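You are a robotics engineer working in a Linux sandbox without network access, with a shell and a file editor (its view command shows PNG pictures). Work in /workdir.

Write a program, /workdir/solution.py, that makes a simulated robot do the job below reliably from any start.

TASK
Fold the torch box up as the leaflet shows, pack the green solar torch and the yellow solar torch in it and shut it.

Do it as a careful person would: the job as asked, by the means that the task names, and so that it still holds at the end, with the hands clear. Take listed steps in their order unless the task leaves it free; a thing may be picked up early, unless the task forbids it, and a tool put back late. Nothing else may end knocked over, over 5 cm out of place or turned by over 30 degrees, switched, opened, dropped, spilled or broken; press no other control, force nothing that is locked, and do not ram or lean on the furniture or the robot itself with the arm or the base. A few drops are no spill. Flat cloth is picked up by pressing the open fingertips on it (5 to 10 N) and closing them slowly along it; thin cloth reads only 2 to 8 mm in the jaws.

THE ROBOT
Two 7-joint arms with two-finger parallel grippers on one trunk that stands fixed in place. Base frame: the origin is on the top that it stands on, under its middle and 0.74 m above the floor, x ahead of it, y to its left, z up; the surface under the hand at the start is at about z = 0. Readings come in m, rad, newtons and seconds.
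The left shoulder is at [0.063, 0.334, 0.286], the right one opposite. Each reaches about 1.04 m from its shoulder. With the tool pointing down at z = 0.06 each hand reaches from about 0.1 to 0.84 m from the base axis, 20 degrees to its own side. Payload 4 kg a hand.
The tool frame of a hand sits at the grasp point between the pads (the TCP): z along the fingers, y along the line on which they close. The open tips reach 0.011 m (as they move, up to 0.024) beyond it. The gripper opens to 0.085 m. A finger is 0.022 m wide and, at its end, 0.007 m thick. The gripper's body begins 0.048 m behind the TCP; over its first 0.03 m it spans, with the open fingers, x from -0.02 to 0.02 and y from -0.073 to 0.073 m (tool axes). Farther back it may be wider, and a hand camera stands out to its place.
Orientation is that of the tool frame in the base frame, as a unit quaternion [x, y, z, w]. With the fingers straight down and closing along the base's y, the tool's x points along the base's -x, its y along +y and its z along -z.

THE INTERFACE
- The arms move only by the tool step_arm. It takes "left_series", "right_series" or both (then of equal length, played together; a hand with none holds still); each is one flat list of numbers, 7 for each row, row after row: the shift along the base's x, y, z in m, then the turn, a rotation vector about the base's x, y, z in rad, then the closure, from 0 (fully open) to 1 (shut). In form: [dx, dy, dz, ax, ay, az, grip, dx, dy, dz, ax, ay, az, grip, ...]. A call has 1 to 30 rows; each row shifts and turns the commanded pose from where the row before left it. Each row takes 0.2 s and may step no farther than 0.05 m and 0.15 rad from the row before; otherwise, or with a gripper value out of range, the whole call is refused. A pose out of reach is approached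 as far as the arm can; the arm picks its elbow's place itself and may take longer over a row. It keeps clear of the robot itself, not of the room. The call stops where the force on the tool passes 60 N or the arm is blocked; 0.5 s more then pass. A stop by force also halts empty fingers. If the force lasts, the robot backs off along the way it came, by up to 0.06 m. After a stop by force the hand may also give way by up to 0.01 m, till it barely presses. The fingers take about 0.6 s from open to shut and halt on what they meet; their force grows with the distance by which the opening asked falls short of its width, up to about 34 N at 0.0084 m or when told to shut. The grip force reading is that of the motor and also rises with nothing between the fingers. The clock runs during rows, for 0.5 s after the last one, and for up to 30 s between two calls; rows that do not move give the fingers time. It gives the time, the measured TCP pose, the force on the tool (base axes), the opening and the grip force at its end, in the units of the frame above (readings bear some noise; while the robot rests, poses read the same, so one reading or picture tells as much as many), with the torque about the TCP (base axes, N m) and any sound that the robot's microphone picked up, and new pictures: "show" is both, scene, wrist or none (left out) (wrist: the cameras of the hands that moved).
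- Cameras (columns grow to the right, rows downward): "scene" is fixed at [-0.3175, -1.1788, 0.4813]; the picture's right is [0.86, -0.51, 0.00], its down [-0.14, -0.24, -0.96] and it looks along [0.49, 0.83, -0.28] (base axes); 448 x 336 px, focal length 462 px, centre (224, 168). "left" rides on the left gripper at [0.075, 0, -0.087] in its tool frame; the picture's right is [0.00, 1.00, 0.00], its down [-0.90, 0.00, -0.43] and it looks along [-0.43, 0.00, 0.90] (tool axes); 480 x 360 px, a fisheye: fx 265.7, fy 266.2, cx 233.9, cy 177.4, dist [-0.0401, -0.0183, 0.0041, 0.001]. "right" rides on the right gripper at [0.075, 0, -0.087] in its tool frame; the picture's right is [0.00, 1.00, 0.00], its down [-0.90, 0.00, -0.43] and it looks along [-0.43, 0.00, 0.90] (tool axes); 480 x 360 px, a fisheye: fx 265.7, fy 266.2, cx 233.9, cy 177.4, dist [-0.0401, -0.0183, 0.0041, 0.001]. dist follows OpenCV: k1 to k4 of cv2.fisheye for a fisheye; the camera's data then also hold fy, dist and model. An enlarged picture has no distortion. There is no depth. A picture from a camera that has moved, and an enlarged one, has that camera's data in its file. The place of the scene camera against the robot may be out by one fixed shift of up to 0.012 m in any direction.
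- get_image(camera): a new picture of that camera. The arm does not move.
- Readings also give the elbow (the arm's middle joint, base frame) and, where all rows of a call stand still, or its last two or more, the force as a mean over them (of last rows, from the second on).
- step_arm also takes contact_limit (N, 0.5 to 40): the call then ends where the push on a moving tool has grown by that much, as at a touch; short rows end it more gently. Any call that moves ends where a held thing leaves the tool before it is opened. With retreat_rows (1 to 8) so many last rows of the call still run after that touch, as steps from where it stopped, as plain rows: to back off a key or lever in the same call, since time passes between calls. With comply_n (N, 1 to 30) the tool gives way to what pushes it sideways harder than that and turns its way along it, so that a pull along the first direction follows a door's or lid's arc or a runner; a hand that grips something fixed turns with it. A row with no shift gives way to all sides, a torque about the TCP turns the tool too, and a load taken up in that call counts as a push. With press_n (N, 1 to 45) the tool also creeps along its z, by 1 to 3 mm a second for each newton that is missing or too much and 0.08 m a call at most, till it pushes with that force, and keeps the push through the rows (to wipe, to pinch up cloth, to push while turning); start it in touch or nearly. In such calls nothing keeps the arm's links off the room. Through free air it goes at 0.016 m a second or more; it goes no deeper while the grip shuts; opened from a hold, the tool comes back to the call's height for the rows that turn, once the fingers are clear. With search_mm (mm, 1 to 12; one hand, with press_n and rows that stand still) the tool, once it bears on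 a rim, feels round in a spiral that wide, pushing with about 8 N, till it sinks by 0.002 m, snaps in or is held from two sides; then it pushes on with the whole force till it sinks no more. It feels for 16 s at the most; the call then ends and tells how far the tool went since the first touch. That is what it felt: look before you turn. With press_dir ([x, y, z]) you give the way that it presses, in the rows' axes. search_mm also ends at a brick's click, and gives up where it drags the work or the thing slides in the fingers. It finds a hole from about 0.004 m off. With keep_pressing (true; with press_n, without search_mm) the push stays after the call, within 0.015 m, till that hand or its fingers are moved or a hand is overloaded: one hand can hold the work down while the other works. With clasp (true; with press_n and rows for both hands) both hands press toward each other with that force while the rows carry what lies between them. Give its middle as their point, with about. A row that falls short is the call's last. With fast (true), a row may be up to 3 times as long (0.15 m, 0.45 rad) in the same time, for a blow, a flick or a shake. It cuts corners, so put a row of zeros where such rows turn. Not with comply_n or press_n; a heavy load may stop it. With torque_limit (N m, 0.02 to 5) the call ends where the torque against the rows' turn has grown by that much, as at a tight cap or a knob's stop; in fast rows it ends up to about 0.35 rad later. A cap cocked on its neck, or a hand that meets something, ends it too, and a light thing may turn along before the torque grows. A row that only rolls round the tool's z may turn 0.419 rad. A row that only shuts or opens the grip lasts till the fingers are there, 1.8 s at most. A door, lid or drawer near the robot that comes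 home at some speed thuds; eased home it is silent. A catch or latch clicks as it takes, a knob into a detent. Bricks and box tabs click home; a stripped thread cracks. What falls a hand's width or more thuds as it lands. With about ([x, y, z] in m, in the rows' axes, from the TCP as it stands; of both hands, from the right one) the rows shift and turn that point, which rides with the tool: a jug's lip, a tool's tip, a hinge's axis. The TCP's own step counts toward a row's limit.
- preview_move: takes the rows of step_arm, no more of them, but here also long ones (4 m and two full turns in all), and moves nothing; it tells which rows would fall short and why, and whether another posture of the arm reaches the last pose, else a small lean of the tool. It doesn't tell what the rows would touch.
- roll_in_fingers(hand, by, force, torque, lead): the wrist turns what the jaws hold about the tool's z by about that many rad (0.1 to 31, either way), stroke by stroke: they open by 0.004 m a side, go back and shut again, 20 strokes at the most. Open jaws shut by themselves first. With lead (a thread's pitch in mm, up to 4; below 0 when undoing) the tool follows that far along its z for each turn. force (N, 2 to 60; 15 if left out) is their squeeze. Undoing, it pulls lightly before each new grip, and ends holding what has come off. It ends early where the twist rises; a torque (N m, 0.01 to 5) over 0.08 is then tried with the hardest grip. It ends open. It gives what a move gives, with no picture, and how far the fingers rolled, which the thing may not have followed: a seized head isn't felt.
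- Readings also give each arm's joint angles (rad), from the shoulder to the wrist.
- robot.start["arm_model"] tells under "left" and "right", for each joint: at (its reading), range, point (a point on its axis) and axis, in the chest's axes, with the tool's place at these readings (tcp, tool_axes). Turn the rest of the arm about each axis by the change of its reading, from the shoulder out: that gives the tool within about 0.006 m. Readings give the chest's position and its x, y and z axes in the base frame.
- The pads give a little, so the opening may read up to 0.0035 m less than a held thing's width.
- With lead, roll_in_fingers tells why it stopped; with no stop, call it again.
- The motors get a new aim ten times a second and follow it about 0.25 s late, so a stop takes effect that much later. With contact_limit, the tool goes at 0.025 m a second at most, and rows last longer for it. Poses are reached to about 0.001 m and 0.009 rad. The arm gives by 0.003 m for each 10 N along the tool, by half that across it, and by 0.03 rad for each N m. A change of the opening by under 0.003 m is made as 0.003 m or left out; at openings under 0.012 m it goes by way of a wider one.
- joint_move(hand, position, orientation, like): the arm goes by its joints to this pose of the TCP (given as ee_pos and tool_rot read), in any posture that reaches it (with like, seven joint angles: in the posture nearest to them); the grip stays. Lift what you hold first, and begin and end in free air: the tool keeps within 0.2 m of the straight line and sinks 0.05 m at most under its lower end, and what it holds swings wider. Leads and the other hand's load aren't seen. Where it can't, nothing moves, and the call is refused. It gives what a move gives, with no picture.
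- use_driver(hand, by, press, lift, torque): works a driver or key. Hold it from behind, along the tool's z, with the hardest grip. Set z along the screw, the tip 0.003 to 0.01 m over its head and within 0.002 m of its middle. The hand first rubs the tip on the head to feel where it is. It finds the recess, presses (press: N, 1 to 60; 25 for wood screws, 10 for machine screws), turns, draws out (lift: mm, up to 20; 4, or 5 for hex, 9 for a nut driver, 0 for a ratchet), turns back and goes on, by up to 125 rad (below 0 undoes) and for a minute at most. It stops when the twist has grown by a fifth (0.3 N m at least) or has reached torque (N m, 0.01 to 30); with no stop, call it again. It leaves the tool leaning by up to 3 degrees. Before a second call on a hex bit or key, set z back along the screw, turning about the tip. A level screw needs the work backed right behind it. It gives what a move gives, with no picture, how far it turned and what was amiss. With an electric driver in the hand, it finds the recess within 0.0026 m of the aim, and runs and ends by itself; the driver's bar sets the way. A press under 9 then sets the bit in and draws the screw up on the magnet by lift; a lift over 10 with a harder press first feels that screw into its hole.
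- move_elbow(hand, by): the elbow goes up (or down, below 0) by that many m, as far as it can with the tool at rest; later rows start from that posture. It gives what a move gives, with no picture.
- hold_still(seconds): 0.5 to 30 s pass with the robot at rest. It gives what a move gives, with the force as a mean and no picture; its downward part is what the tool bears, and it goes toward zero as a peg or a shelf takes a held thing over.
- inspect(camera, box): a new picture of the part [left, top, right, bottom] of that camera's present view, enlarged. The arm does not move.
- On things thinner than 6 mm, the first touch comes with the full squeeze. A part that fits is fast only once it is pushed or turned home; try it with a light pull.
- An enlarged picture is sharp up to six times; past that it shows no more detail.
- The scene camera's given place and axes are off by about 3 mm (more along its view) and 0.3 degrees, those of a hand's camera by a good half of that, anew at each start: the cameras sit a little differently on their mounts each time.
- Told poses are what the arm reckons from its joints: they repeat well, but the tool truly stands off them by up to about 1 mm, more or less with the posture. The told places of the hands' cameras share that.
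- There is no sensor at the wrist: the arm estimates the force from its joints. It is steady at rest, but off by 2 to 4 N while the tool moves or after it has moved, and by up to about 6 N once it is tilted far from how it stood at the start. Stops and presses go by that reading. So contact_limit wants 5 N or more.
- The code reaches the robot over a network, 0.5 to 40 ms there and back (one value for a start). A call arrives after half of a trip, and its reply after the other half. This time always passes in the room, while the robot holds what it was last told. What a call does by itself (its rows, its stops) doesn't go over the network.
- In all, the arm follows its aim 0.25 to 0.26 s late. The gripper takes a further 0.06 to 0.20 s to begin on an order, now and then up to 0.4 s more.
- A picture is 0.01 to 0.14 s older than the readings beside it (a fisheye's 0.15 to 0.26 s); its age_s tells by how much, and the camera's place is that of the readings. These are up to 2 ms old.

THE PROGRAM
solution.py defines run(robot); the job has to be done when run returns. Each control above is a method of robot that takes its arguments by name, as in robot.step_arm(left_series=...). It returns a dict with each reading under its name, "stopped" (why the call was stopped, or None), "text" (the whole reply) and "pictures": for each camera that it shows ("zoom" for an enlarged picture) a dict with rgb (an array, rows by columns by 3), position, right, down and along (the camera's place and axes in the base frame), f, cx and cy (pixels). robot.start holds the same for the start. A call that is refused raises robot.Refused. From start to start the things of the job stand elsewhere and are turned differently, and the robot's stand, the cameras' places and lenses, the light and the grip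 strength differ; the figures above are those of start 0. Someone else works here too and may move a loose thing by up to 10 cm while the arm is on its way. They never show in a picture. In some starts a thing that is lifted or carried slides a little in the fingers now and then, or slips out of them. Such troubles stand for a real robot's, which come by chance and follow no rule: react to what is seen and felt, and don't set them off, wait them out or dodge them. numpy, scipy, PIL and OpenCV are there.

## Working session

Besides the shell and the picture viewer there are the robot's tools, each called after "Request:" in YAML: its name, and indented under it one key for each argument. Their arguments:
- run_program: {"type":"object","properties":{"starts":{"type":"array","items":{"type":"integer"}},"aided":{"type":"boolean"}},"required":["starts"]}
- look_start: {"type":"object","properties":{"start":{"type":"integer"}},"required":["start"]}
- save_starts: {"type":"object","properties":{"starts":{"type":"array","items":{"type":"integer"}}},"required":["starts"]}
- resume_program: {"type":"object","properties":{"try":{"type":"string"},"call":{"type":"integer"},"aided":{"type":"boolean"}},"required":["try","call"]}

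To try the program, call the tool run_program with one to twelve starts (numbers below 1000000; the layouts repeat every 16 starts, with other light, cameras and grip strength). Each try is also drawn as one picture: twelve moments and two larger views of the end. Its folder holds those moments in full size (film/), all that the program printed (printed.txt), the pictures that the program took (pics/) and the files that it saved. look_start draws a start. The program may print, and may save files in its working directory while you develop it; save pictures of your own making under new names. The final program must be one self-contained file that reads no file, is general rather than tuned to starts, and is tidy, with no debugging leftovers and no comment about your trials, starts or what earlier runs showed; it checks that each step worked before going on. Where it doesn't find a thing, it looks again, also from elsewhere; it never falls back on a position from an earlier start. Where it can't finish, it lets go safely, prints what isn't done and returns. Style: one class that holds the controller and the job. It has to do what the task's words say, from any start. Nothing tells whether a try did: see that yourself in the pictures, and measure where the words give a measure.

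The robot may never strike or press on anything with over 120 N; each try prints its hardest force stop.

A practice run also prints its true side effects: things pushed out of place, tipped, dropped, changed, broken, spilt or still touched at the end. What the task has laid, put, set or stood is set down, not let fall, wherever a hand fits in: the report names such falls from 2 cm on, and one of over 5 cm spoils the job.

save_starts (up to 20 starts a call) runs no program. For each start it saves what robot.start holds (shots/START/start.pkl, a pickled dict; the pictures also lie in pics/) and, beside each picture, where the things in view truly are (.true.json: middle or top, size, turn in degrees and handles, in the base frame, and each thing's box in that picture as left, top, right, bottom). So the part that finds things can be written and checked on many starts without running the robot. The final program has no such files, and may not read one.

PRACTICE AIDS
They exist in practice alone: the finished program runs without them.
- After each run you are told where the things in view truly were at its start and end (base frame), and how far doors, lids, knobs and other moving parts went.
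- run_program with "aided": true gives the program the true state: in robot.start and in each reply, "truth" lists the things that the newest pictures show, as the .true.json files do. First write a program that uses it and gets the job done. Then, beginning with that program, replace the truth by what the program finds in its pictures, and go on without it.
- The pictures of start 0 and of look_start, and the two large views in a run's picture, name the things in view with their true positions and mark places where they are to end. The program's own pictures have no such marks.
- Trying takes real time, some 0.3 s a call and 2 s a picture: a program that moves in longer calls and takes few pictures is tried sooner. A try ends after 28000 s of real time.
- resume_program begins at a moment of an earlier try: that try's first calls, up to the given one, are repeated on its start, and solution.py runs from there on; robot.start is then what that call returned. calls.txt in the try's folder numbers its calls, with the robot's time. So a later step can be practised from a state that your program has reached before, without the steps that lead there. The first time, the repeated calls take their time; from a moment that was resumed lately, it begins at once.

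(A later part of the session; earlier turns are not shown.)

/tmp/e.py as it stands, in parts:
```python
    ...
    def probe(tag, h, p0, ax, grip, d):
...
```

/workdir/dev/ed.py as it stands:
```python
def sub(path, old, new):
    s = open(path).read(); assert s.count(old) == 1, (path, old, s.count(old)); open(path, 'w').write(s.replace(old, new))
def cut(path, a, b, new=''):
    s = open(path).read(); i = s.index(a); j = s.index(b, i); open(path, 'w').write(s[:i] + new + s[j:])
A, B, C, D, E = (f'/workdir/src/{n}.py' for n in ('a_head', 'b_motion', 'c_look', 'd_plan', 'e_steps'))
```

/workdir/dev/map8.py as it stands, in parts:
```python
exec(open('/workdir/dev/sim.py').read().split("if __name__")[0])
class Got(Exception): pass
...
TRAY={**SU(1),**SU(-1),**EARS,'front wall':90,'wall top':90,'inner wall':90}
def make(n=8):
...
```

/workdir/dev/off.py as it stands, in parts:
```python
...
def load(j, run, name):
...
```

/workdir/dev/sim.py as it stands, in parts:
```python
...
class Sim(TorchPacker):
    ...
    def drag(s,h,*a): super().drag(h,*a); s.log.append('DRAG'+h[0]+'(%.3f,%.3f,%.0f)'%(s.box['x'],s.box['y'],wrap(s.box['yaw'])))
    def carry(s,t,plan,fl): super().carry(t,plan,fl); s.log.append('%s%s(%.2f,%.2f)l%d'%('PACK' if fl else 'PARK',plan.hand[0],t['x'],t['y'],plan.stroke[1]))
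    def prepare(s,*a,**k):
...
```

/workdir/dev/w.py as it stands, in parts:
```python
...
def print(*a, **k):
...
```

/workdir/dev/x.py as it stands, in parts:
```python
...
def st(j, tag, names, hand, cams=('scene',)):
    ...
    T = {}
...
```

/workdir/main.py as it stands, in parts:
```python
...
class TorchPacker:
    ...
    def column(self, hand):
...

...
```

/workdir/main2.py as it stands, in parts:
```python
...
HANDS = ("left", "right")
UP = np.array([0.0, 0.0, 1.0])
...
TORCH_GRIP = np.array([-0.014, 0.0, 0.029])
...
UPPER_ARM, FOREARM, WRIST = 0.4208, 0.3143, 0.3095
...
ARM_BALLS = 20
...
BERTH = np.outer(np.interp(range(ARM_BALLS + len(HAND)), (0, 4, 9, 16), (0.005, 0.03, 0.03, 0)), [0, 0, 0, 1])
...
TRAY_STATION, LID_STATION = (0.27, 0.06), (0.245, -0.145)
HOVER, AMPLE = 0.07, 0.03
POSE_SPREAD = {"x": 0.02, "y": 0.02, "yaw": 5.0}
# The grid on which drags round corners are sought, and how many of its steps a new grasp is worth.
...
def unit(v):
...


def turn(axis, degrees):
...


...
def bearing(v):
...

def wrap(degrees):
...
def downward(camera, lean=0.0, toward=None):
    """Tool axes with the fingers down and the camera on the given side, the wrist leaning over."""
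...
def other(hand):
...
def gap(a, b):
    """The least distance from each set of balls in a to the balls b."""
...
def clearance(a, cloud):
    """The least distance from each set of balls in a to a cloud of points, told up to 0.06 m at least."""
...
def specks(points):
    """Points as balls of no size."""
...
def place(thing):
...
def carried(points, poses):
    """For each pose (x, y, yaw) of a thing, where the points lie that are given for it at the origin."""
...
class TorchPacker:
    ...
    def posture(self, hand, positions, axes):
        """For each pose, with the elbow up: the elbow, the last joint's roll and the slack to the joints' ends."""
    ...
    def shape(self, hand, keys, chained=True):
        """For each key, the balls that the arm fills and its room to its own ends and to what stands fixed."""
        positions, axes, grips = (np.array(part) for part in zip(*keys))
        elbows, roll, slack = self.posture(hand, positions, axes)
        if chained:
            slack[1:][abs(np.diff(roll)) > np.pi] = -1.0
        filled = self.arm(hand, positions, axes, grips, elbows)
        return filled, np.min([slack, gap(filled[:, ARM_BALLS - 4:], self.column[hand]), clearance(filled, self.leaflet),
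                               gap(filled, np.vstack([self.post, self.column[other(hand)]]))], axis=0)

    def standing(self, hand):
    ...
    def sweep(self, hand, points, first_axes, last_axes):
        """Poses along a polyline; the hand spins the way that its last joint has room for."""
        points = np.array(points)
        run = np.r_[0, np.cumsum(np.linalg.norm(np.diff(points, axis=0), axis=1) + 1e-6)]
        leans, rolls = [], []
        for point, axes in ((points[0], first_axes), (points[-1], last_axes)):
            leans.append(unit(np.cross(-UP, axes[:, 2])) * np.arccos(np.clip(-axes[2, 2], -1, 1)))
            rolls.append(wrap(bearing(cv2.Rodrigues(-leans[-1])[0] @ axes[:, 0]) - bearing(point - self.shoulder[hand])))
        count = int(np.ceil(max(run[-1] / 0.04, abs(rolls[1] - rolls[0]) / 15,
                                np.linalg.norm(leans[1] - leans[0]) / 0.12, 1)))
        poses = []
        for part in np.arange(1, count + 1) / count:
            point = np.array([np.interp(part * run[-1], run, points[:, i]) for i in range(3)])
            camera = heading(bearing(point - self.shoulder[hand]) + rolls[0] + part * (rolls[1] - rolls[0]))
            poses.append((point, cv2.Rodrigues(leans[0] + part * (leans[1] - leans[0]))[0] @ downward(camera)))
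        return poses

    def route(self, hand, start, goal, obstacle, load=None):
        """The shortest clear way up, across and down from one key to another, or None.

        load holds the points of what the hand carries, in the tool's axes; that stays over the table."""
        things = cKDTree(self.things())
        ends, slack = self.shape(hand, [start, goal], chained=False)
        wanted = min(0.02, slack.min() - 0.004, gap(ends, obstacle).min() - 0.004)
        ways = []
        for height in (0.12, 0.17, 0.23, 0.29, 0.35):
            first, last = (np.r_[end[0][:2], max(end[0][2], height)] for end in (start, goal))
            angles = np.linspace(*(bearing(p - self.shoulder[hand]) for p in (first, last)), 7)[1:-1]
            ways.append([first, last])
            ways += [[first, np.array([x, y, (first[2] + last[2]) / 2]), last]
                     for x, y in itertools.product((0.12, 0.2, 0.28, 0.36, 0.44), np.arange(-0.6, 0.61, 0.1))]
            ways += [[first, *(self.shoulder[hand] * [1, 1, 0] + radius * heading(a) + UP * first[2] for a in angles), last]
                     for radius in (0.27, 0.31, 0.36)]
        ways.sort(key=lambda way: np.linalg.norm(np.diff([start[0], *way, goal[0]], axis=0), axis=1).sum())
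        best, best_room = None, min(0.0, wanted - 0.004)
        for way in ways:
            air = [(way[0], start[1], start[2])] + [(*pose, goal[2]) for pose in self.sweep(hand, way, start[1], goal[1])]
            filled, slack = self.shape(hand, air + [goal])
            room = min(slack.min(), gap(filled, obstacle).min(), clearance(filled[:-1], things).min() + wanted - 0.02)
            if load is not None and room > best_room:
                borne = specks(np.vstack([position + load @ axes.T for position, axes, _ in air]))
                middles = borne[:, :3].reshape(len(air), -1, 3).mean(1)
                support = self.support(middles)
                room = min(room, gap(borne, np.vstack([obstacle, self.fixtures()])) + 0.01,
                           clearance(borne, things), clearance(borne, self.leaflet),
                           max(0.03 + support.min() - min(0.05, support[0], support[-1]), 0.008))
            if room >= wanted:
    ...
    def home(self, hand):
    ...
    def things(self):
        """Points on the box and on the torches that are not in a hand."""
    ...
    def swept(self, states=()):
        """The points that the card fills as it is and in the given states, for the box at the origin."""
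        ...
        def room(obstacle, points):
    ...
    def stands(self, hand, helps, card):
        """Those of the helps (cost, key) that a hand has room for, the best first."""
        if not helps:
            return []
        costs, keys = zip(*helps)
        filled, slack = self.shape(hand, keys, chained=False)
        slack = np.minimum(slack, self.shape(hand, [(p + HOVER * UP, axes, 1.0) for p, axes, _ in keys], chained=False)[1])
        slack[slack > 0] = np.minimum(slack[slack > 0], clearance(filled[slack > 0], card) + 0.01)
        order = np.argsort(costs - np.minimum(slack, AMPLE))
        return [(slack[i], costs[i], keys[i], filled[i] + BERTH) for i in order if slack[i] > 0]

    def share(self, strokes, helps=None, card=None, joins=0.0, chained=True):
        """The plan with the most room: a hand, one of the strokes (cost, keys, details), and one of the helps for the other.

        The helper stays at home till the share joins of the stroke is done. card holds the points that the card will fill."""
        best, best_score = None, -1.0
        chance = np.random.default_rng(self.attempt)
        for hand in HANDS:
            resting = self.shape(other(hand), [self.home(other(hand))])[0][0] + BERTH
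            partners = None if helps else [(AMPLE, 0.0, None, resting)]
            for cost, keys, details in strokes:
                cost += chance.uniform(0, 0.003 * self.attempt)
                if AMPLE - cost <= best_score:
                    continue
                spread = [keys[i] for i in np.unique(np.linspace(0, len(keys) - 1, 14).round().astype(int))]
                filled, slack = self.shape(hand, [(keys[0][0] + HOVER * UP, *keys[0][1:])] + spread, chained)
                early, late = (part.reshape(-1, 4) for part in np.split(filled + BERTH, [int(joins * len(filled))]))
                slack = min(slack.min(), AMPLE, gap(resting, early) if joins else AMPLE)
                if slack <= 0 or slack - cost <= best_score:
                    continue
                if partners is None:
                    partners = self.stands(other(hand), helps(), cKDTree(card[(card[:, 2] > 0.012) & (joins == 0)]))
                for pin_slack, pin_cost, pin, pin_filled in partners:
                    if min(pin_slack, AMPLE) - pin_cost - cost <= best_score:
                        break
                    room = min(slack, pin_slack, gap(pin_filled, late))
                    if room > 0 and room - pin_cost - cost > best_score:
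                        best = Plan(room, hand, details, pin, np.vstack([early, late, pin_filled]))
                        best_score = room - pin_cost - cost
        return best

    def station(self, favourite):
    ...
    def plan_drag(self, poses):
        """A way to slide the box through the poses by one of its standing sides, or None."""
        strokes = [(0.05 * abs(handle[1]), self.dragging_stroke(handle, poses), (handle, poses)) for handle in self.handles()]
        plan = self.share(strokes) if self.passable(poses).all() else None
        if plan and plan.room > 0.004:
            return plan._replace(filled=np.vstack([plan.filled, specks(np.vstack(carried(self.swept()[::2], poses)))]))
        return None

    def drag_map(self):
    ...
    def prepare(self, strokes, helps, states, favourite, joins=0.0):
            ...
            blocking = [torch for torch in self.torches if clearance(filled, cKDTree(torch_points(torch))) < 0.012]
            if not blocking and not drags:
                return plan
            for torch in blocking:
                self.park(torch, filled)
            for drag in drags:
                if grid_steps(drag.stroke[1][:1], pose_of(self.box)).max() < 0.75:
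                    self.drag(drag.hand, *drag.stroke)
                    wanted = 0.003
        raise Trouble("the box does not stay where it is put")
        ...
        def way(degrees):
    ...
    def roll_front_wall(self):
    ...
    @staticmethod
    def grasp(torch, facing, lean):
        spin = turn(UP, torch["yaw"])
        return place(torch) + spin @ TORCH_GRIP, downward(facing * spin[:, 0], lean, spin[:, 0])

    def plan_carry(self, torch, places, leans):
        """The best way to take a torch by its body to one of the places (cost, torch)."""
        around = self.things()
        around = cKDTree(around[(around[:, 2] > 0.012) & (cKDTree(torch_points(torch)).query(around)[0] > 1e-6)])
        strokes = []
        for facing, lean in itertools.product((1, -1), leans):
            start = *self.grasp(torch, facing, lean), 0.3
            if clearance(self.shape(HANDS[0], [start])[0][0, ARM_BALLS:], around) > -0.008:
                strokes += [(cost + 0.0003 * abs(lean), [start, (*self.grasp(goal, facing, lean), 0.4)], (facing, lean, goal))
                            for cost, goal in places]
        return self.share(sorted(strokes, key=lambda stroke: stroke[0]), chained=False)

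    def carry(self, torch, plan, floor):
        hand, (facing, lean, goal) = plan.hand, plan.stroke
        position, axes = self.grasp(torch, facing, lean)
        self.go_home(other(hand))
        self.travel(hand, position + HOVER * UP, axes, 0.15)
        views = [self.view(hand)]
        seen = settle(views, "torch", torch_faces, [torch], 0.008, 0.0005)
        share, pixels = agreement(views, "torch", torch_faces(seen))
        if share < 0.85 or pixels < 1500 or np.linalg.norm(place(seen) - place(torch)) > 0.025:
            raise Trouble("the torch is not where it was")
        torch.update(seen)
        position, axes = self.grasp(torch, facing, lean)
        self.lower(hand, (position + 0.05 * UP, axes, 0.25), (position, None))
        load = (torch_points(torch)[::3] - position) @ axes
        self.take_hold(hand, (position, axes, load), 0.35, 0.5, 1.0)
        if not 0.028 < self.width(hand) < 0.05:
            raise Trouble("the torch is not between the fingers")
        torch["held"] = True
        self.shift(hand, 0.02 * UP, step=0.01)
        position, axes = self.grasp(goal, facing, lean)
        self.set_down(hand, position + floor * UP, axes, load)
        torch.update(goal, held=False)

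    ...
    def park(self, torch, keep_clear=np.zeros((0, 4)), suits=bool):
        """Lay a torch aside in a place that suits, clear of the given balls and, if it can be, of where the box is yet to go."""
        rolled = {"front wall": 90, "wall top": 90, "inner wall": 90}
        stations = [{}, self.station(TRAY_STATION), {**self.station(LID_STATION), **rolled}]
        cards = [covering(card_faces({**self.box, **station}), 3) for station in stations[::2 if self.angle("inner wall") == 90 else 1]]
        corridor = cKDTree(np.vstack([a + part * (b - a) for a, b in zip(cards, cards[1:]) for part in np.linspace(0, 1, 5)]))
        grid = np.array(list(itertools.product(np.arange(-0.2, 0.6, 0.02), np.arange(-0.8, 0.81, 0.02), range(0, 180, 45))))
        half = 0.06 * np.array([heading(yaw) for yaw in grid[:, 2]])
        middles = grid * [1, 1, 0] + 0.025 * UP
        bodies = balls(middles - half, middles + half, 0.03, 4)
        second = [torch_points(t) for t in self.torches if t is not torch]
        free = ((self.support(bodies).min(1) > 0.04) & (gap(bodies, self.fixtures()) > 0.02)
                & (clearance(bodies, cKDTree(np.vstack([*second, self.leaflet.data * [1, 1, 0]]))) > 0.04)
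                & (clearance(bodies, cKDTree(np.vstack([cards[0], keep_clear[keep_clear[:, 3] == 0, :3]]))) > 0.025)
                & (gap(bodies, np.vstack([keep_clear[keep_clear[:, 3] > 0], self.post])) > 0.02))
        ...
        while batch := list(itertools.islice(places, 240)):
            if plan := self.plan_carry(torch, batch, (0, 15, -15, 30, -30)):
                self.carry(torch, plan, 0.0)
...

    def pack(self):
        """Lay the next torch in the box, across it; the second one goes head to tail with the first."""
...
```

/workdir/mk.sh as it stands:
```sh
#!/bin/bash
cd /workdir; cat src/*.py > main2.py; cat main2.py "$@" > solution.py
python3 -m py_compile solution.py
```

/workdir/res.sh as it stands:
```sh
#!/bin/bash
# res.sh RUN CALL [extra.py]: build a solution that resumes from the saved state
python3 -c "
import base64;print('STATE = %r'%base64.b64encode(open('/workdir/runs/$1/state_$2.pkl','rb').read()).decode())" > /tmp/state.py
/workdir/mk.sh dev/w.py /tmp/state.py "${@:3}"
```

Request:
resume_program:
  try: "runs/068_start24"
  call: 43

```text
start 24: the program ran to its end; ended at 127 s after 141 calls; force stops 0; side effects: none; picture: runs/069_start24/film.png
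truly, at the start (base frame, m): torch box middle [0.0, 0.175, 0.001], turned 172.0 degrees; green solar torch middle [0.046, -0.219, 0.024], turned 100.0 degrees; torch box inside top [0.0, 0.174, 0.002], turned 172.0 degrees; yellow solar torch middle [0.043, 0.488, 0.024], turned 50.0 degrees; torch box left back ear middle [0.12, 0.048, 0.001], turned to 0.0 degrees (shut 90.0, open 0.0); torch box left side middle [0.135, 0.156, 0.001], turned to 0.0 degrees (shut 90.0, open 0.0); torch box left lid wing middle [0.092, -0.071, 0.001], turned to 0.0 degrees (shut 90.0, open 0.0); torch box left front ear middle [0.15, 0.264, 0.001], turned to -0.0 degrees (shut 90.0, open 0.0)
truly, at the end (base frame, m): torch box middle [0.0, 0.175, 0.001], turned 172.0 degrees; green solar torch middle [0.046, -0.219, 0.024], turned 100.0 degrees; torch box inside top [0.0, 0.174, 0.002], turned 172.0 degrees; yellow solar torch middle [0.043, 0.488, 0.024], turned 50.0 degrees; torch box left back ear middle [0.12, 0.048, 0.001], turned to 0.0 degrees (shut 90.0, open 0.0); torch box left lid wing middle [0.092, -0.071, 0.001], turned to 0.0 degrees (shut 90.0, open 0.0); torch box left side middle [0.135, 0.156, 0.001], turned to 0.0 degrees (shut 90.0, open 0.0); torch box left front ear middle [0.15, 0.264, 0.001], turned to -0.0 degrees (shut 90.0, open 0.0); torch box back wall middle [-0.016, 0.061, 0.001], turned to -0.0 degrees (shut 90.0, open 0.0); torch box lid middle [-0.032, -0.05, 0.001], turned to 0.0 degrees (shut 90.0, open 0.0); torch box front wall middle [0.016, 0.289, 0.001], turned to -0.0 degrees (shut 90.0, open 0.0); torch box wall top middle [0.021, 0.324, 0.001], turned to -0.0 degrees (shut 90.0, open 0.0); torch box inner wall middle [0.025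, 0.359, 0.001], turned to -0.0 degrees (shut 90.0, open 0.0); torch box lid flap middle [-0.046, -0.156, 0.001], turned to -0.0 degrees (shut 90.0, open 0.0); torch box right lid wing middle [-0.157, -0.036, 0.001], turned to 0.0 degrees (shut 90.0, open 0.0); torch box right back ear middle [-0.15, 0.086, 0.001], turned to 0.0 degrees (shut 90.0, open 0.0)
truly, parts that move: torch box left back ear turns from 90 (shut) to 0 (open) degrees: 0 at the start, 0 to 0 on the way, 0 at the end; torch box left side turns from 90 (shut) to 0 (open) degrees: 0 at the start, 0 to 0 on the way, 0 at the end; torch box left lid wing turns from 90 (shut) to 0 (open) degrees: 0 at the start, 0 to 0 on the way, 0 at the end; torch box left front ear turns from 90 (shut) to 0 (open) degrees: -0 at the start, -0 to -0 on the way, -0 at the end; torch box inner wall turns from 90 (shut) to 0 (open) degrees: -0 at the start, -0 to -0 on the way, -0 at the end; torch box wall top turns from 90 (shut) to 0 (open) degrees: -0 at the start, -0 to -0 on the way, -0 at the end; torch box front wall turns from 90 (shut) to 0 (open) degrees: -0 at the start, -0 to -0 on the way, -0 at the end; torch box back wall turns from 90 (shut) to 0 (open) degrees: -0 at the start, -0 to -0 on the way, -0 at the end
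left hand would fall short: row 2 (row 2: the arm would meet the other arm; short by 0.114 m and 0.0 rad; no clear posture reaches the last pose from here)
left hand would fall short: row 2 (row 2: the arm would meet the robot's body; short by 0.05 m and 0.0 rad; no clear posture reaches the last pose from here)
```

```bash
cd /workdir && cat > /tmp/t1.py <<'EOF'
exec(open('/workdir/dev/map8.py').read().rsplit("if __name__",1)[0])
j=make(); out=pickle.load(open('/workdir/runs/069_start24/probe.pkl','rb')); res=collections.defaultdict(list)
for tag,h,p0,ax,g,d,t,oth in out:
    m=re.search(r'row 2: ([^;]*); short by ([\d.]+) m and ([\d.]+)',t)
    if not m or 'row 1' in t: res[tag,'other'].append(t[10:70]); continue
    p=p0+d-unit(d)*float(m[2]); f=j.shape(h,[(p,ax,g)])[0][0]
    ob={'col':np.vstack([j.column['right'],oth]),'post':j.post,'hand':oth}[tag]
    G=np.linalg.norm(f[:,None,:3]-ob[:,:3],axis=2)-f[:,3:]-ob[:,3]; a,b=np.unravel_index(G.argmin(),G.shape)
    res[tag,m[1][19:]].append((round(G.min()*1000),a,b))
for k,v in res.items(): print(k,len(v), ' '.join('%d(%d,%d)'%x for x in sorted(v)) if k[1]!='other' else collections.Counter(v).most_common(3))
EOF
python3 /tmp/t1.py
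```

```text
('col', 'the other arm') 31 -29(15,10) -16(15,10) -10(15,9) -8(15,9) -4(15,11) -2(20,3) 0(20,5) 0(20,7) 2(20,7) 3(20,5) 3(21,5) 3(21,8) 3(30,4) 4(29,2) 5(20,7) 6(20,7) 6(21,8) 7(30,5) 8(21,7) 8(21,7) 8(35,5) 9(18,7) 9(20,5) 9(22,8) 9(30,7) 10(35,5) 11(20,5) 17(21,8) 17(21,8) 17(22,7) 30(26,4)
('col', "the robot's body") 9 -2(21,7) 0(20,4) 1(29,3) 3(15,10) 3(30,4) 4(15,9) 4(28,3) 7(30,4) 10(30,3)
('post', "the robot's body") 32 -38(28,2) -33(15,16) -30(28,2) -30(30,3) -29(33,2) -28(23,2) -28(26,3) -28(27,2) -26(24,2) -25(26,3) -24(15,15) -21(27,3) -21(32,2) -20(20,10) -20(28,2) -19(27,2) -18(20,10) -18(20,11) -18(26,1) -18(31,2) -17(20,10) -17(27,2) -17(28,3) -16(32,2) -15(20,9) -15(23,2) -15(33,2) -14(24,2) -11(20,9) -9(28,2) -7(21,13) 0(27,2)
('post', 'other') 8 [('would fall short: row 1, 2 (row 1: joint 4 at its end (1 is ', 8)]
('hand', 'the other arm') 11 -52(20,25) -51(24,20) -48(21,19) -48(24,20) -48(24,20) -47(24,20) -37(29,24) -32(24,20) -23(25,21) -19(19,21) -9(24,30)
('hand', 'other') 29 [('is in reach', 19), ('would fall short: row 1, 2 (row 1: joint 4 at its end (1 is ', 9), ('would fall short: row 1 (row 1: joint 4 at its end (1 is at ', 1)]
```

```bash
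cd /workdir && cat > /tmp/p4.py <<'EOF'
from ed import *
sub(B, '''        return filled, np.min([slack, gap(filled[:, ARM_BALLS - 4:], self.column[hand]), clearance(filled, self.leaflet),
                               gap(filled, np.vstack([self.post, self.column[other(hand)]]))], axis=0)
''', '''        columns = np.minimum(gap(filled[:, ARM_BALLS - 4:], self.column[hand]), gap(filled, self.column[other(hand)]))
        return filled, np.min([slack, columns - 0.01, gap(filled, self.post), clearance(filled, self.leaflet)], axis=0)
''')
sub(B, '''    def route(self, hand, start, goal, obstacle, load=None):
        """The shortest clear way up, across and down from one key to another, or None.
''', '''    def route(self, hand, start, goal, obstacle, load=None):
        """The shortest way up, across and down from one key to another that clears the other arm's balls, or None.
''')
sub(B, '''        things = cKDTree(self.things())
        ends, slack = self.shape(hand, [start, goal], chained=False)
        wanted = min(0.02, slack.min() - 0.004, gap(ends, obstacle).min() - 0.004)
''', '''        things, obstacle = cKDTree(self.things()), obstacle + BERTH
        ends, slack = self.shape(hand, [start, goal], chained=False)
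        wanted = min(0.02, slack.min() - 0.004, gap(ends + BERTH, obstacle).min() - 0.004)
''')
sub(B, "gap(filled, obstacle).min(), clearance(filled[:-1]", "gap(filled + BERTH, obstacle).min(), clearance(filled[:-1]")
sub(D, "def share(self, strokes, helps=None, card=None, joins=0.0, chained=True):", "def share(self, strokes, helps=None, card=None, joins=0.0, chained=True, hands=HANDS):")
sub(D, '''        best, best_score = None, -1.0
        chance = np.random.default_rng(self.attempt)
        for hand in HANDS:
''', '''        best, best_score, entry = None, -1.0, None
        chance = np.random.default_rng(self.attempt)
        for hand in hands:
''')
sub(D, '''                        best_score = room - pin_cost - cost
        return best
''', '''                        best_score, entry = room - pin_cost - cost, keys[int(joins * len(keys))]
        if best and helps:
            (first, waits), (second, comes) = [(other(best.hand), best.pin), (best.hand, entry)][::-1 if joins else 1]
            if self.route(second, self.home(second), comes, self.shape(first, [waits])[0][0]) is None:
                return self.share(strokes, helps, card, joins, chained, [hand for hand in hands if hand != best.hand])
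        return best
''')
sub(E, "            start = *self.grasp(torch, facing, lean), 0.3\n", "            start = *self.grasp(torch, facing, lean), 0.25\n")
EOF
PYTHONPATH=dev python3 /tmp/p4.py
./mk.sh dev/w.py; export OMP_NUM_THREADS=1 OPENBLAS_NUM_THREADS=1; (timeout 550 python3 dev/sim.py 0 3 4 6 7 14 > /tmp/s1.txt 2>&1 &) ; timeout 550 python3 dev/sim.py 8 2>&1 | tail -15; sleep 60; cat /tmp/s1.txt
```

```text
8 R30 TROUBLE raise the left side: there is no place to lay a torch aside | sim 56 s cpu 15 s
0 R29 PARKl(0.54,0.26)l15 DRAGl(0.240,0.060,0) R22 L30 DRAGr(0.255,0.030,0) R30 R19 L30 DRAGr(0.255,0.060,0) R20 L30 L30 DRAGl(0.245,-0.145,0) R25 L16 R21 PACKl(0.24,-0.16)l0 PACKr(0.24,-0.10)l15 R21 | sim 705 s cpu 30 s
3 PARKr(0.32,-0.46)l30 R30 PARKl(0.50,0.42)l30 DRAGl(0.255,0.060,0) R24 L30 DRAGl(0.255,0.030,0) R30 R29 L30 DRAGl(0.270,0.060,0) R23 L30 L30 DRAGl(0.245,-0.145,0) R28 L19 R21 PACKl(0.24,-0.16)l0 PACKr(0.24,-0.10)l0 R21 | sim 725 s cpu 37 s
```

```bash
cd /workdir && cat /tmp/s1.txt | tail -4; cat > /tmp/p5.py <<'EOF'
from ed import *
sub(E, '''    def grasp(torch, facing, lean):
        spin = turn(UP, torch["yaw"])
        return place(torch) + spin @ TORCH_GRIP, downward(facing * spin[:, 0], lean, spin[:, 0])

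    def plan_carry(self, torch, places, leans):
''', '''    def grasp(torch, facing, lean, roll):
        """The pose that holds a torch by its body, with the wrist leaning along it and rolled round it."""
        spin = turn(UP, torch["yaw"])
        return (place(torch) + spin @ TORCH_GRIP + 0.0003 * abs(roll) * UP,
                turn(spin[:, 0], roll) @ downward(facing * spin[:, 0], lean, spin[:, 0]))

    def plan_carry(self, torch, places, leans, rolls=(0,)):
''')
cut(E, "        for facing, lean in itertools.product((1, -1), leans):", "        return self.share(sorted(", '''        for way in itertools.product((1, -1), leans, rolls):
            start = *self.grasp(torch, *way), 0.25
            hands = [self.shape(hand, [start]) for hand in HANDS]
            if max(room[0] for _, room in hands) > 0 and clearance(hands[0][0][0, ARM_BALLS:], around) > -0.008:
                strokes += [(cost + 0.0003 * abs(way[1]) + 0.001 * abs(way[2]), [start, (*self.grasp(goal, *way), 0.4)], (way, goal))
                            for cost, goal in places]
''')
s = open(E).read()
s = s.replace("hand, (facing, lean, goal) = plan.hand, plan.stroke", "hand, (way, goal) = plan.hand, plan.stroke").replace("self.grasp(torch, facing, lean)", "self.grasp(torch, *way)").replace("self.grasp(goal, facing, lean)", "self.grasp(goal, *way)")
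s = s.replace("(0, 15, -15, 30, -30)):", "(0, 15, -15, 30, -30), (0, 12, -12)):")
open(E, 'w').write(s)
sub('/workdir/dev/sim.py', '''l%d'%('PACK' if fl else 'PARK',plan.hand[0],t['x'],t['y'],plan.stroke[1]))''', '''%d/%d:%.0f'%('PACK' if fl else 'PARK',plan.hand[0],t['x'],t['y'],*plan.stroke[0][1:],plan.room*1000))''')
EOF
PYTHONPATH=dev python3 /tmp/p5.py
./mk.sh dev/w.py; export OMP_NUM_THREADS=1 OPENBLAS_NUM_THREADS=1; (timeout 550 python3 dev/sim.py 3 6 1 > /tmp/s1.txt 2>&1 &) ; timeout 550 python3 dev/sim.py 8 2>&1 | tail -15; sleep 10; cat /tmp/s1.txt
```

```text
0 R29 PARKl(0.54,0.26)l15 DRAGl(0.240,0.060,0) R22 L30 DRAGr(0.255,0.030,0) R30 R19 L30 DRAGr(0.255,0.060,0) R20 L30 L30 DRAGl(0.245,-0.145,0) R25 L16 R21 PACKl(0.24,-0.16)l0 PACKr(0.24,-0.10)l15 R21 | sim 705 s cpu 30 s
3 PARKr(0.32,-0.46)l30 R30 PARKl(0.50,0.42)l30 DRAGl(0.255,0.060,0) R24 L30 DRAGl(0.255,0.030,0) R30 R29 L30 DRAGl(0.270,0.060,0) R23 L30 L30 DRAGl(0.245,-0.145,0) R28 L19 R21 PACKl(0.24,-0.16)l0 PACKr(0.24,-0.10)l0 R21 | sim 725 s cpu 37 s
4 L14 PARKl(0.22,0.66)l0 DRAGr(0.270,-0.060,-180) L27 R30 DRAGl(0.285,-0.060,-180) L17 L30 R30 L23 R30 R30 DRAGl(0.245,0.145,-180) L28 R16 L21 PACKl(0.24,0.16)l15 PACKl(0.24,0.10)l-15 L21 | sim 645 s cpu 21 s
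8 R30 PARKl(0.16,0.58)-30/12:3 DRAGl(0.165,-0.060,-180) R30 LOW-1 [21s] DRAGl(0.105,-0.210,-24) DRAGl(0.165,-0.060,48) L30 [17s] DRAGl(0.105,-0.060,-120) DRAGl(0.165,0.060,132) L25 [19s] DRAGl(0.165,-0.180,108) L13 [15s] L30 L30 R17 DRAGl(0.155,0.145,-168) R30 [21s] R30 DRAGr(0.140,0.145,-168) L20 DRAGr(0.100,0.145,-96) DRAGr(0.125,0.175,-48) L19 [45s] L25 PACKl(0.11,0.16)-15/0:24 TROUBLE pack the second torch: there is no clear way for the left hand | sim 847 s cpu 197 s
3 PARKr(0.32,-0.46)30/0:30 R30 [20s] PARKl(0.50,0.42)30/0:30 DRAGl(0.255,0.060,0) R24 L30 DRAGl(0.255,0.030,0) R30 R29 L30 DRAGl(0.270,0.060,0) R23 L30 L30 DRAGl(0.245,-0.145,0) R28 L19 R21 PACKl(0.24,-0.16)0/0:30 PACKr(0.24,-0.10)0/0:30 R21 | sim 725 s cpu 63 s
6 PARKr(0.14,-0.66)0/-12:10 R30 DRAGl(0.270,-0.060,-180) L27 R30 DRAGl(0.285,-0.060,-180) L17 L30 R30 L23 R30 R30 DRAGl(0.245,0.145,-180) L28 R16 L21 PACKr(0.24,0.16)0/0:30 PACKr(0.24,0.10)0/0:30 L21 | sim 675 s cpu 46 s
1 PARKr(0.28,-0.66)0/0:30 R30 DRAGl(0.270,-0.060,-180) L27 R30 DRAGl(0.285,-0.060,-180) L17 L30 R30 L23 R30 R30 DRAGl(0.245,0.145,-180) L28 R16 L21 PACKr(0.24,0.16)0/0:30 PACKr(0.24,0.10)0/0:30 L21 | sim 672 s cpu 47 s
 DRAGl(0.270,-0.060,-180) L27 R30 DRAGl(0.285,-0.060,-180) L17 L30 R30 L23 R30 R30 DRAGl(0.245,0.145,-180) L28 R16 L21 PACKr(0.24,0.16)l0 PACKr(0.24,0.10)l0 L21 | sim 676 s cpu 42 s
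7 L26 DRAGl(0.255,-0.060,-180) L21 R30 DRAGl(0.270,-0.030,-180) L30 L30 R30 L19 R30 R30 DRAGl(0.245,0.145,-180) L28 R16 L21 PACKr(0.24,0.16)l0 PACKr(0.24,0.10)l0 L21 | sim 638 s cpu 40 s
14 PARKr(0.32,-0.44)l15 L28 [16s] PARKl(0.50,0.42)l30 DRAGl(0.225,0.060,0) R23 L30 DRAGl(0.210,0.030,0) R17 [22s] R30 DRAGl(0.240,0.030,0) L23 DRAGl(0.255,0.090,0) R23 L30 L30 DRAGl(0.230,-0.145,0) R27 L19 R23 PACKl(0.23,-0.16)l0 PACKr(0.23,-0.10)l0 R23 | sim 736 s cpu 91 s
```

```bash
cd /workdir && cat > /tmp/t1.py <<'EOF'
exec(open('/workdir/dev/map8.py').read().rsplit("if __name__",1)[0])
j=Sim(8); j.box={**TRAY,'flap':57,'left wing':92,'right wing':92,'back wall':35,'lid':7,'x':0.125,'y':0.175,'yaw':-48}; j.torches[0].update(x=0.16,y=0.58,yaw=0)
rt=j.route
def route(h,s,g,ob,load=None):
    r=rt(h,s,g,ob,load)
    if r is None:
        print(h,s[0],s[1][:,2],s[1][:,0],g[0],g[1][:,2],g[1][:,0],load is not None, j.shape(h,[s,g],False)[1], j.posture(h,np.array([s[0],g[0]]),np.array([s[1],g[1]]))[1:], rt(h,s,g,ob) is not None)
    return r
j.route=route
for i in range(2):
    try: j.pack()
    except Trouble as e: print(e)
print(j.log)
EOF
python3 /tmp/t1.py
```

```text
left [0.054 0.479 0.049] [ 0.383 -0.321 -0.866] [-0.663  0.557 -0.5  ] [-0.186 -0.22   0.119] [ 0.5    0.    -0.866] [-0.866 -0.    -0.5  ] True [0.037 0.026] (array([ 0.407, -0.941]), array([0.037, 0.032])) False
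there is no clear way for the left hand
['L25', 'PACKl(0.11,0.16)-15/0:11']
```

```bash
cd /workdir && cat > /tmp/p6.py <<'EOF'
from ed import *
sub(B, "slack, columns - 0.01, gap(filled, self.post), clearance(filled, self.leaflet)], axis=0)",
       "slack, columns - 0.006, gap(filled, self.post), clearance(filled, self.leaflet), round_post], axis=0)")
sub(B, '''        return filled, np.min([slack, columns''', '''        round_post = np.maximum(positions[:, 0] + 0.05, positions[:, 1] * np.sign(self.shoulder[hand][1]))
        return filled, np.min([slack, columns''')
sub(A, "HOVER, AMPLE = 0.07, 0.03\n", "HOVER, SCANT, AMPLE = 0.07, 0.004, 0.03\n")
sub(D, "if slack <= 0 or slack - cost", "if slack <= SCANT or slack - cost")
sub(D, "if room > 0 and room - pin_cost", "if room > SCANT and room - pin_cost")
sub(D, "for i in order if slack[i] > 0]", "for i in order if slack[i] > SCANT]")
sub(D, '''        if plan and plan.room > 0.004:
            return plan._replace(filled=np.vstack([plan.filled, specks(np.vstack(carried(self.swept()[::2], poses)))]))
        return None
''', '''        return plan and plan._replace(filled=np.vstack([plan.filled, specks(np.vstack(carried(self.swept()[::2], poses)))]))
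''')
sub(D, "wanted = 0.003", "wanted = SCANT")
sub(E, "if max(room[0] for _, room in hands) > 0 and", "if max(room[0] for _, room in hands) > SCANT and")
EOF
PYTHONPATH=dev python3 /tmp/p6.py
./mk.sh dev/w.py; export OMP_NUM_THREADS=1 OPENBLAS_NUM_THREADS=1; (timeout 550 python3 dev/sim.py 3 6 7 14 > /tmp/s1.txt 2>&1 &) ; timeout 550 python3 dev/sim.py 8 2>&1 | tail -15; python3 /tmp/t1.py; cat /tmp/s1.txt
```

```text
8 R30 PARKl(0.16,0.58)-30/12:7 DRAGl(0.165,-0.060,-180) R30 [16s] DRAGl(0.105,-0.210,-24) DRAGl(0.165,-0.060,48) L30 [16s] DRAGl(0.105,-0.060,-120) DRAGl(0.165,0.060,132) L25 [15s] DRAGl(0.145,-0.165,-24) DRAGl(0.165,-0.060,48) R25 [16s] PARKl(-0.00,0.60)30/0:30 DRAGr(0.165,0.150,48) R22 R30 L19 DRAGr(0.155,-0.145,-12) L30 DRAGl(0.140,-0.145,-12) R20 L28 DRAGl(0.100,-0.145,-84) DRAGl(0.125,-0.175,-132) R19 [31s] R25 PACKl(0.11,-0.16)0/0:30 PACKl(0.16,-0.20)0/0:30 R25 | sim 1007 s cpu 141 s
['L25', 'PACKl(0.11,0.16)-15/0:11', 'PARKl(0.16,-0.08)30/0:30']
3 PARKr(0.32,-0.46)30/0:30 R30 [15s] PARKl(0.50,0.42)30/0:30 DRAGl(0.255,0.060,0) R24 L30 DRAGl(0.255,0.030,0) R30 R29 L30 DRAGl(0.270,0.060,0) R23 L30 L30 DRAGl(0.245,-0.145,0) R28 L19 R21 PACKl(0.24,-0.16)0/0:30 PACKr(0.24,-0.10)0/0:30 R21 | sim 730 s cpu 50 s
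6 PARKr(0.14,-0.66)0/-12:14 R30 DRAGl(0.270,-0.060,-180) L27 R30 L13 L30 R24 L23 R30 R30 DRAGl(0.245,0.145,-180) L28 R16 L21 PACKr(0.24,0.16)0/0:30 PACKr(0.24,0.10)0/0:30 L21 | sim 655 s cpu 30 s
7 L26 DRAGl(0.255,-0.060,-180) L21 R30 DRAGl(0.270,-0.030,-180) L30 L30 R30 L19 R30 R30 DRAGl(0.245,0.145,-180) L28 R16 L21 PACKr(0.24,0.16)0/0:30 PACKr(0.24,0.10)0/0:30 L21 | sim 638 s cpu 28 s
14 PARKr(0.32,-0.44)15/0:30 L28 PARKl(0.50,0.42)30/0:30 DRAGl(0.225,0.060,0) R23 L30 DRAGl(0.210,0.030,0) R21 R30 DRAGl(0.240,0.030,0) L23 DRAGl(0.255,0.090,0) R23 L30 L30 DRAGl(0.230,-0.145,0) R27 L19 R23 PACKl(0.23,-0.16)0/0:30 PACKr(0.23,-0.10)0/0:30 R23 | sim 736 s cpu 54 s
```

Request:
run_program:
  starts: [24]
  aided: true

```text
start 24: the program ran to its end; ended at 1191 s after 583 calls; force stops 0; side effects: none; picture: runs/070_start24/film.png
truly, at the start (base frame, m): torch box middle [0.0, 0.175, 0.001], turned 172.0 degrees; green solar torch middle [0.046, -0.219, 0.024], turned 100.0 degrees; torch box inside top [0.0, 0.174, 0.002], turned 172.0 degrees; yellow solar torch middle [0.043, 0.488, 0.024], turned 50.0 degrees; torch box left back ear middle [0.12, 0.048, 0.001], turned to 0.0 degrees (shut 90.0, open 0.0); torch box left side middle [0.135, 0.156, 0.001], turned to 0.0 degrees (shut 90.0, open 0.0); torch box left lid wing middle [0.092, -0.071, 0.001], turned to 0.0 degrees (shut 90.0, open 0.0); torch box left front ear middle [0.15, 0.264, 0.001], turned to -0.0 degrees (shut 90.0, open 0.0)
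truly, at the end (base frame, m): torch box middle [0.165, 0.06, 0.001], turned 24.0 degrees; green solar torch middle [0.16, 0.57, 0.024], turned 179.0 degrees; torch box inside top [0.164, 0.061, 0.002], turned 24.0 degrees; yellow solar torch middle [0.007, 0.6, 0.024], turned -90.0 degrees; torch box right lid wing middle [0.186, 0.322, 0.001], turned to 0.4 degrees (shut 90.0, open 0.0); solar lid middle [-0.033, -0.65, 0.005], turned 90.0 degrees; torch box lid flap middle [0.03, 0.365, 0.001], turned to 0.0 degrees (shut 90.0, open 0.0)
truly, parts that move: torch box left back ear turns from 90 (shut) to 0 (open) degrees: 0 at the start, -59.7 to 148.9 on the way, 84.3 at the end; torch box left side turns from 90 (shut) to 0 (open) degrees: 0 at the start, 0 to 158.1 on the way, 91.4 at the end; torch box left lid wing turns from 90 (shut) to 0 (open) degrees: 0 at the start, 0 to 0.5 on the way, 0.5 at the end; torch box left front ear turns from 90 (shut) to 0 (open) degrees: -0 at the start, -59.8 to 150.1 on the way, 86.3 at the end; torch box inner wall turns from 90 (shut) to 0 (open) degrees: -0 at the start, -0 to -0 on the way, -0 at the end; torch box wall top turns from 90 (shut) to 0 (open) degrees: -0 at the start, -0 to -0 on the way, 0 at the end; torch box front wall turns from 90 (shut) to 0 (open) degrees: -0 at the start, -0.1 to 0.5 on the way, -0 at the end; torch box back wall turns from 90 (shut) to 0 (open) degrees: -0 at the start, -0.9 to 0.2 on the way, 0 at the end
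While trying to roll the front wall into its slots: there is no clear way for the left hand.
While trying to roll the front wall into its slots: there is no clear way for the left hand.
While trying to roll the front wall into its slots: there is no clear way for the left hand.
While trying to roll the front wall into its slots: there is no clear way for the left hand.
While trying to roll the front wall into its slots: there is no clear way for the left hand.
While trying to roll the front wall into its slots: there is no clear way for the left hand.
Not done: the robot could not roll the front wall into its slots, and the steps after that are left.
```

```bash
cd /workdir && sed 's/out of reach, approached as far as the arm can//; s/array//g' runs/070_start24/log.txt | cut -c1-200 | head -28; ls runs/070_start24/*.pkl; cat > /tmp/t1.py <<'EOF'
exec(open('/workdir/dev/map8.py').read().rsplit("if __name__",1)[0])
import glob
f=sorted(glob.glob('/workdir/runs/070_start24/state_*.pkl'),key=lambda s:int(s.split('_')[-1][:-4]))[-1]
j=Sim(8); st=pickle.load(open(f,'rb')); j.__dict__.update({k:st[k] for k in ('box','torches','table','leaflet','footprint')}); j.box.update(x=0.165,y=0.059,yaw=23.8)
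rt=j.route
def route(h,s,g,ob,load=None):
    r=rt(h,s,g,ob,load); print('route',h,s[0],g[0],g[1][:,2],'ok' if r else 'FAIL', 'end gap',gap(j.shape(h,[g])[0]+BERTH,ob+BERTH), r and np.array([k[0] for k in r])[::6].round(2).tolist(), ob[[8,15]][:,:3].round(2).tolist())
    return r
j.route=route
try: j.roll_front_wall()
except Trouble as e: print(e)
print(j.log)
EOF
python3 /tmp/t1.py | cut -c1-420 | head -20
```

```text
#43 survey (-0.001,0.175,172.0) err(-1.1,-0.2,0.0) tilt 0 table [-0.136  0.098  0.   ] torches [([   0.044,   -0.22 , -168.   ]), ([  0.043,   0.488, 141.   ])] leaflet [-0.251  0.018 -0.251  0.438]
   [75] pry 2.9/-1.8 2.6 3.5 4.6
  #88 see1 (-0.002,0.174,172.0) err(-1.7,-0.7,-0.0) tilt 0 ls=58/57 ag 0.974 st 0.000 F24
  #95 grasp left w=44.4 [ 0.067 -0.218  0.033] local err [-8.  -2.4  3.6]
  #119 see1 (-0.002,0.174,171.9) err(-1.6,-1.3,-0.1) tilt 0 ag 0.976 st 0.000 F4
  #139 see1 (0.165,-0.057,-180.1) err(-0.2,0.9,-0.1) tilt 0 ag 0.992 st 0.000 F3
  #174 see1 (0.164,-0.058,179.8) err(-0.5,0.4,-0.2) tilt 0 ls=93/93 lfe=-30/-32 lbe=-30/-32 ag 0.991 st 0.000 F19
43-174 raise the left side: r30 tries 2 t=355
  #195 see1 (0.164,-0.063,71.8) err(-1.5,-0.8,-0.2) tilt 0 ag 0.971 st 0.000 F3
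   [221] pry 1.6/-0.7 3.2 3.6
  #233 see1 (0.162,-0.062,71.8) err(-2.5,0.5,-0.2) tilt 0 rs=91/92 rfe=-30/-29 rbe=-30/-29 lbe=-32/-32 ag 0.977 st 0.000 F27
174-233 raise the right side: l29 tries 1 t=476
  #260 see1 (0.165,-0.070,67.5) err(-1.4,-1.0,-0.5) tilt 0 ls=91/90 lbe=87/84 ag 0.968 st 0.000 F3
233-260 fold the left back ear in: l18 tries 1 t=533
  #276 see1 (0.164,0.027,-0.3) err(-0.2,-0.8,-0.3) tilt 0 rs=91/90 rbe=-27/-29 ls=89/90 ag 0.986 st 0.000 F2
  #293 see1 (0.171,0.016,6.0) err(0.2,-1.1,-0.0) tilt 0 rfe=-28/-29 rbe=87/84 ag 0.984 st 0.000 F3
260-293 fold the right back ear in: l30 tries 1 t=616
  #314 see1 (0.161,0.091,60.2) err(-2.4,0.3,0.2) tilt 0 rs=89/90 ag 0.983 st 0.000 F4
  #331 see1 (0.153,0.091,63.0) err(-1.9,0.4,0.0) tilt 0 ls=91/90 lfe=87/86 ag 0.985 st 0.000 F3
293-331 fold the left front ear in: r29 tries 1 t=705
  #346 grasp left w=42.0 [0.058 0.477 0.029] local err [-5.2 -0.6  0. ]
   [350] stop: stopped in row 3 (left hand): the force on the tool changed by as much as was asked; the commanded pose now li
  #363 see1 (0.153,0.089,62.9) err(-1.7,-1.9,-0.1) tilt 0 ag 0.978 st 0.000 F3
  #386 see1 (0.165,0.061,-0.0) err(-0.3,0.6,-0.0) tilt 0 rs=88/88 ls=92/92 ag 0.992 st 0.000 F3
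  #403 see1 (0.182,0.078,-10.3) err(-0.4,1.1,-0.3) tilt 0 rs=92/91 rfe=87/80 ag 0.994 st 0.000 F3
331-403 fold the right front ear in: r30 tries 1 t=846
   [408] twisted right [0.604, -0.021, 1.311] -> [0.604, -0.021, 1.311] [ 0.281 -0.505  0.228]
  #428 see1 (0.164,0.059,23.8) err(-1.1,-1.5,-0.2) tilt 0 ag 0.982 st 0.000 F3
runs/070_start24/state_174.pkl
runs/070_start24/state_233.pkl
runs/070_start24/state_260.pkl
runs/070_start24/state_293.pkl
runs/070_start24/state_331.pkl
runs/070_start24/state_403.pkl
runs/070_start24/state_43.pkl
route right [ 0.304 -0.621  0.22 ] [ 0.279 -0.149  0.021] [ 0.  0. -1.] ok end gap [0.147] [[0.3, -0.62, 0.22], [0.29, -0.4, 0.17], [0.28, -0.19, 0.13]] [[0.04, 0.08, 0.62], [0.04, 0.06, 0.31]]
route left [0.304 0.621 0.22 ] [0.161 0.117 0.097] [ 0.387  0.171 -0.906] FAIL end gap [0.291] None [[0.13, -0.41, 0.69], [0.3, -0.62, 0.53]]
there is no clear way for the left hand
['R18']
```

```bash
cd /workdir && cat > /tmp/p7.py <<'EOF'
from ed import *
sub(B, '''            rolls.append(wrap(bearing(cv2.Rodrigues(-leans[-1])[0] @ axes[:, 0]) - bearing(point - self.shoulder[hand])))
''', '''            wrist, tool = (bearing(point - back * axes[:, 2] - self.shoulder[hand]) for back in (WRIST, 0))
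            rolls.append(wrap(bearing(cv2.Rodrigues(-leans[-1])[0] @ axes[:, 0]) - wrist) + wrap(wrist - tool))
''')
EOF
PYTHONPATH=dev python3 /tmp/p7.py; ./mk.sh dev/w.py; python3 /tmp/t1.py | cut -c1-220 | head -20; ./res.sh 070_start24 403
```

```text
route right [ 0.304 -0.621  0.22 ] [ 0.279 -0.149  0.021] [ 0.  0. -1.] ok end gap [0.147] [[0.3, -0.62, 0.22], [0.29, -0.4, 0.17], [0.28, -0.19, 0.13]] [[0.04, 0.08, 0.62], [0.04, 0.06, 0.31]]
route left [0.304 0.621 0.22 ] [0.161 0.117 0.097] [ 0.387  0.171 -0.906] ok end gap [0.291] [[0.3, 0.62, 0.22], [0.29, 0.39, 0.19], [0.25, 0.18, 0.16]] [[0.13, -0.41, 0.69], [0.3, -0.62, 0.53]]
route right [ 0.304 -0.621  0.22 ] [ 0.279 -0.149  0.031] [ 0.  0. -1.] ok end gap [0.148] [[0.3, -0.62, 0.22], [0.29, -0.4, 0.17], [0.28, -0.19, 0.13]] [[0.04, 0.08, 0.62], [0.04, 0.06, 0.31]]
route left [0.161 0.117 0.052] [0.304 0.621 0.22 ] [ 0.  0. -1.] ok end gap [0.259] [[0.16, 0.12, 0.12], [0.28, 0.28, 0.18], [0.3, 0.51, 0.21]] [[0.14, -0.17, 0.67], [0.22, -0.01, 0.41]]
route left [0.161 0.117 0.052] [0.304 0.621 0.22 ] [ 0.  0. -1.] ok end gap [0.259] [[0.16, 0.12, 0.12], [0.28, 0.28, 0.18], [0.3, 0.51, 0.21]] [[0.14, -0.17, 0.67], [0.22, -0.01, 0.41]]
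route right [ 0.215 -0.006  0.1  ] [0.185 0.112 0.29 ] [-0.159 -0.07  -0.985] ok end gap [0.128] [[0.22, -0.01, 0.12], [0.2, 0.05, 0.21], [0.18, 0.11, 0.29]] [[0.13, 0.41, 0.69], [0.3, 0.62, 0.53]]
['R18']
```

Request:
resume_program:
  try: "runs/070_start24"
  call: 403
  aided: true

```text
start 24: the program ran to its end; ended at 1895 s after 468 calls; force stops 0; side effects: none; picture: runs/071_start24/film.png
truly, at the start (base frame, m): torch box middle [0.0, 0.175, 0.001], turned 172.0 degrees; green solar torch middle [0.046, -0.219, 0.024], turned 100.0 degrees; torch box inside top [0.0, 0.174, 0.002], turned 172.0 degrees; yellow solar torch middle [0.043, 0.488, 0.024], turned 50.0 degrees; torch box left back ear middle [0.12, 0.048, 0.001], turned to 0.0 degrees (shut 90.0, open 0.0); torch box left side middle [0.135, 0.156, 0.001], turned to 0.0 degrees (shut 90.0, open 0.0); torch box left lid wing middle [0.092, -0.071, 0.001], turned to 0.0 degrees (shut 90.0, open 0.0); torch box left front ear middle [0.15, 0.264, 0.001], turned to -0.0 degrees (shut 90.0, open 0.0)
truly, at the end (base frame, m): solar lid middle [-0.033, -0.65, 0.005], turned 90.0 degrees
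truly, parts that move: torch box left back ear turns from 90 (shut) to 0 (open) degrees: 0 at the start, -59.7 to 148.9 on the way, 89.5 at the end; torch box left side turns from 90 (shut) to 0 (open) degrees: 0 at the start, 0 to 158.1 on the way, 90 at the end; torch box left lid wing turns from 90 (shut) to 0 (open) degrees: 0 at the start, 0 to 157 on the way, 89.8 at the end; torch box left front ear turns from 90 (shut) to 0 (open) degrees: -0 at the start, -59.8 to 150.1 on the way, 89.6 at the end; torch box inner wall turns from 90 (shut) to 0 (open) degrees: -0 at the start, -0 to 105.6 on the way, 92.5 at the end; torch box wall top turns from 90 (shut) to 0 (open) degrees: -0 at the start, -0.3 to 101 on the way, 86.9 at the end; torch box front wall turns from 90 (shut) to 0 (open) degrees: -0 at the start, -0.1 to 90.4 on the way, 89.6 at the end; torch box back wall turns from 90 (shut) to 0 (open) degrees: -0 at the start, -1.6 to 90.4 on the way, 88.2 at the end
While trying to raise the back wall: the left hand was short of its aim.
The box is folded, packed and shut.
```

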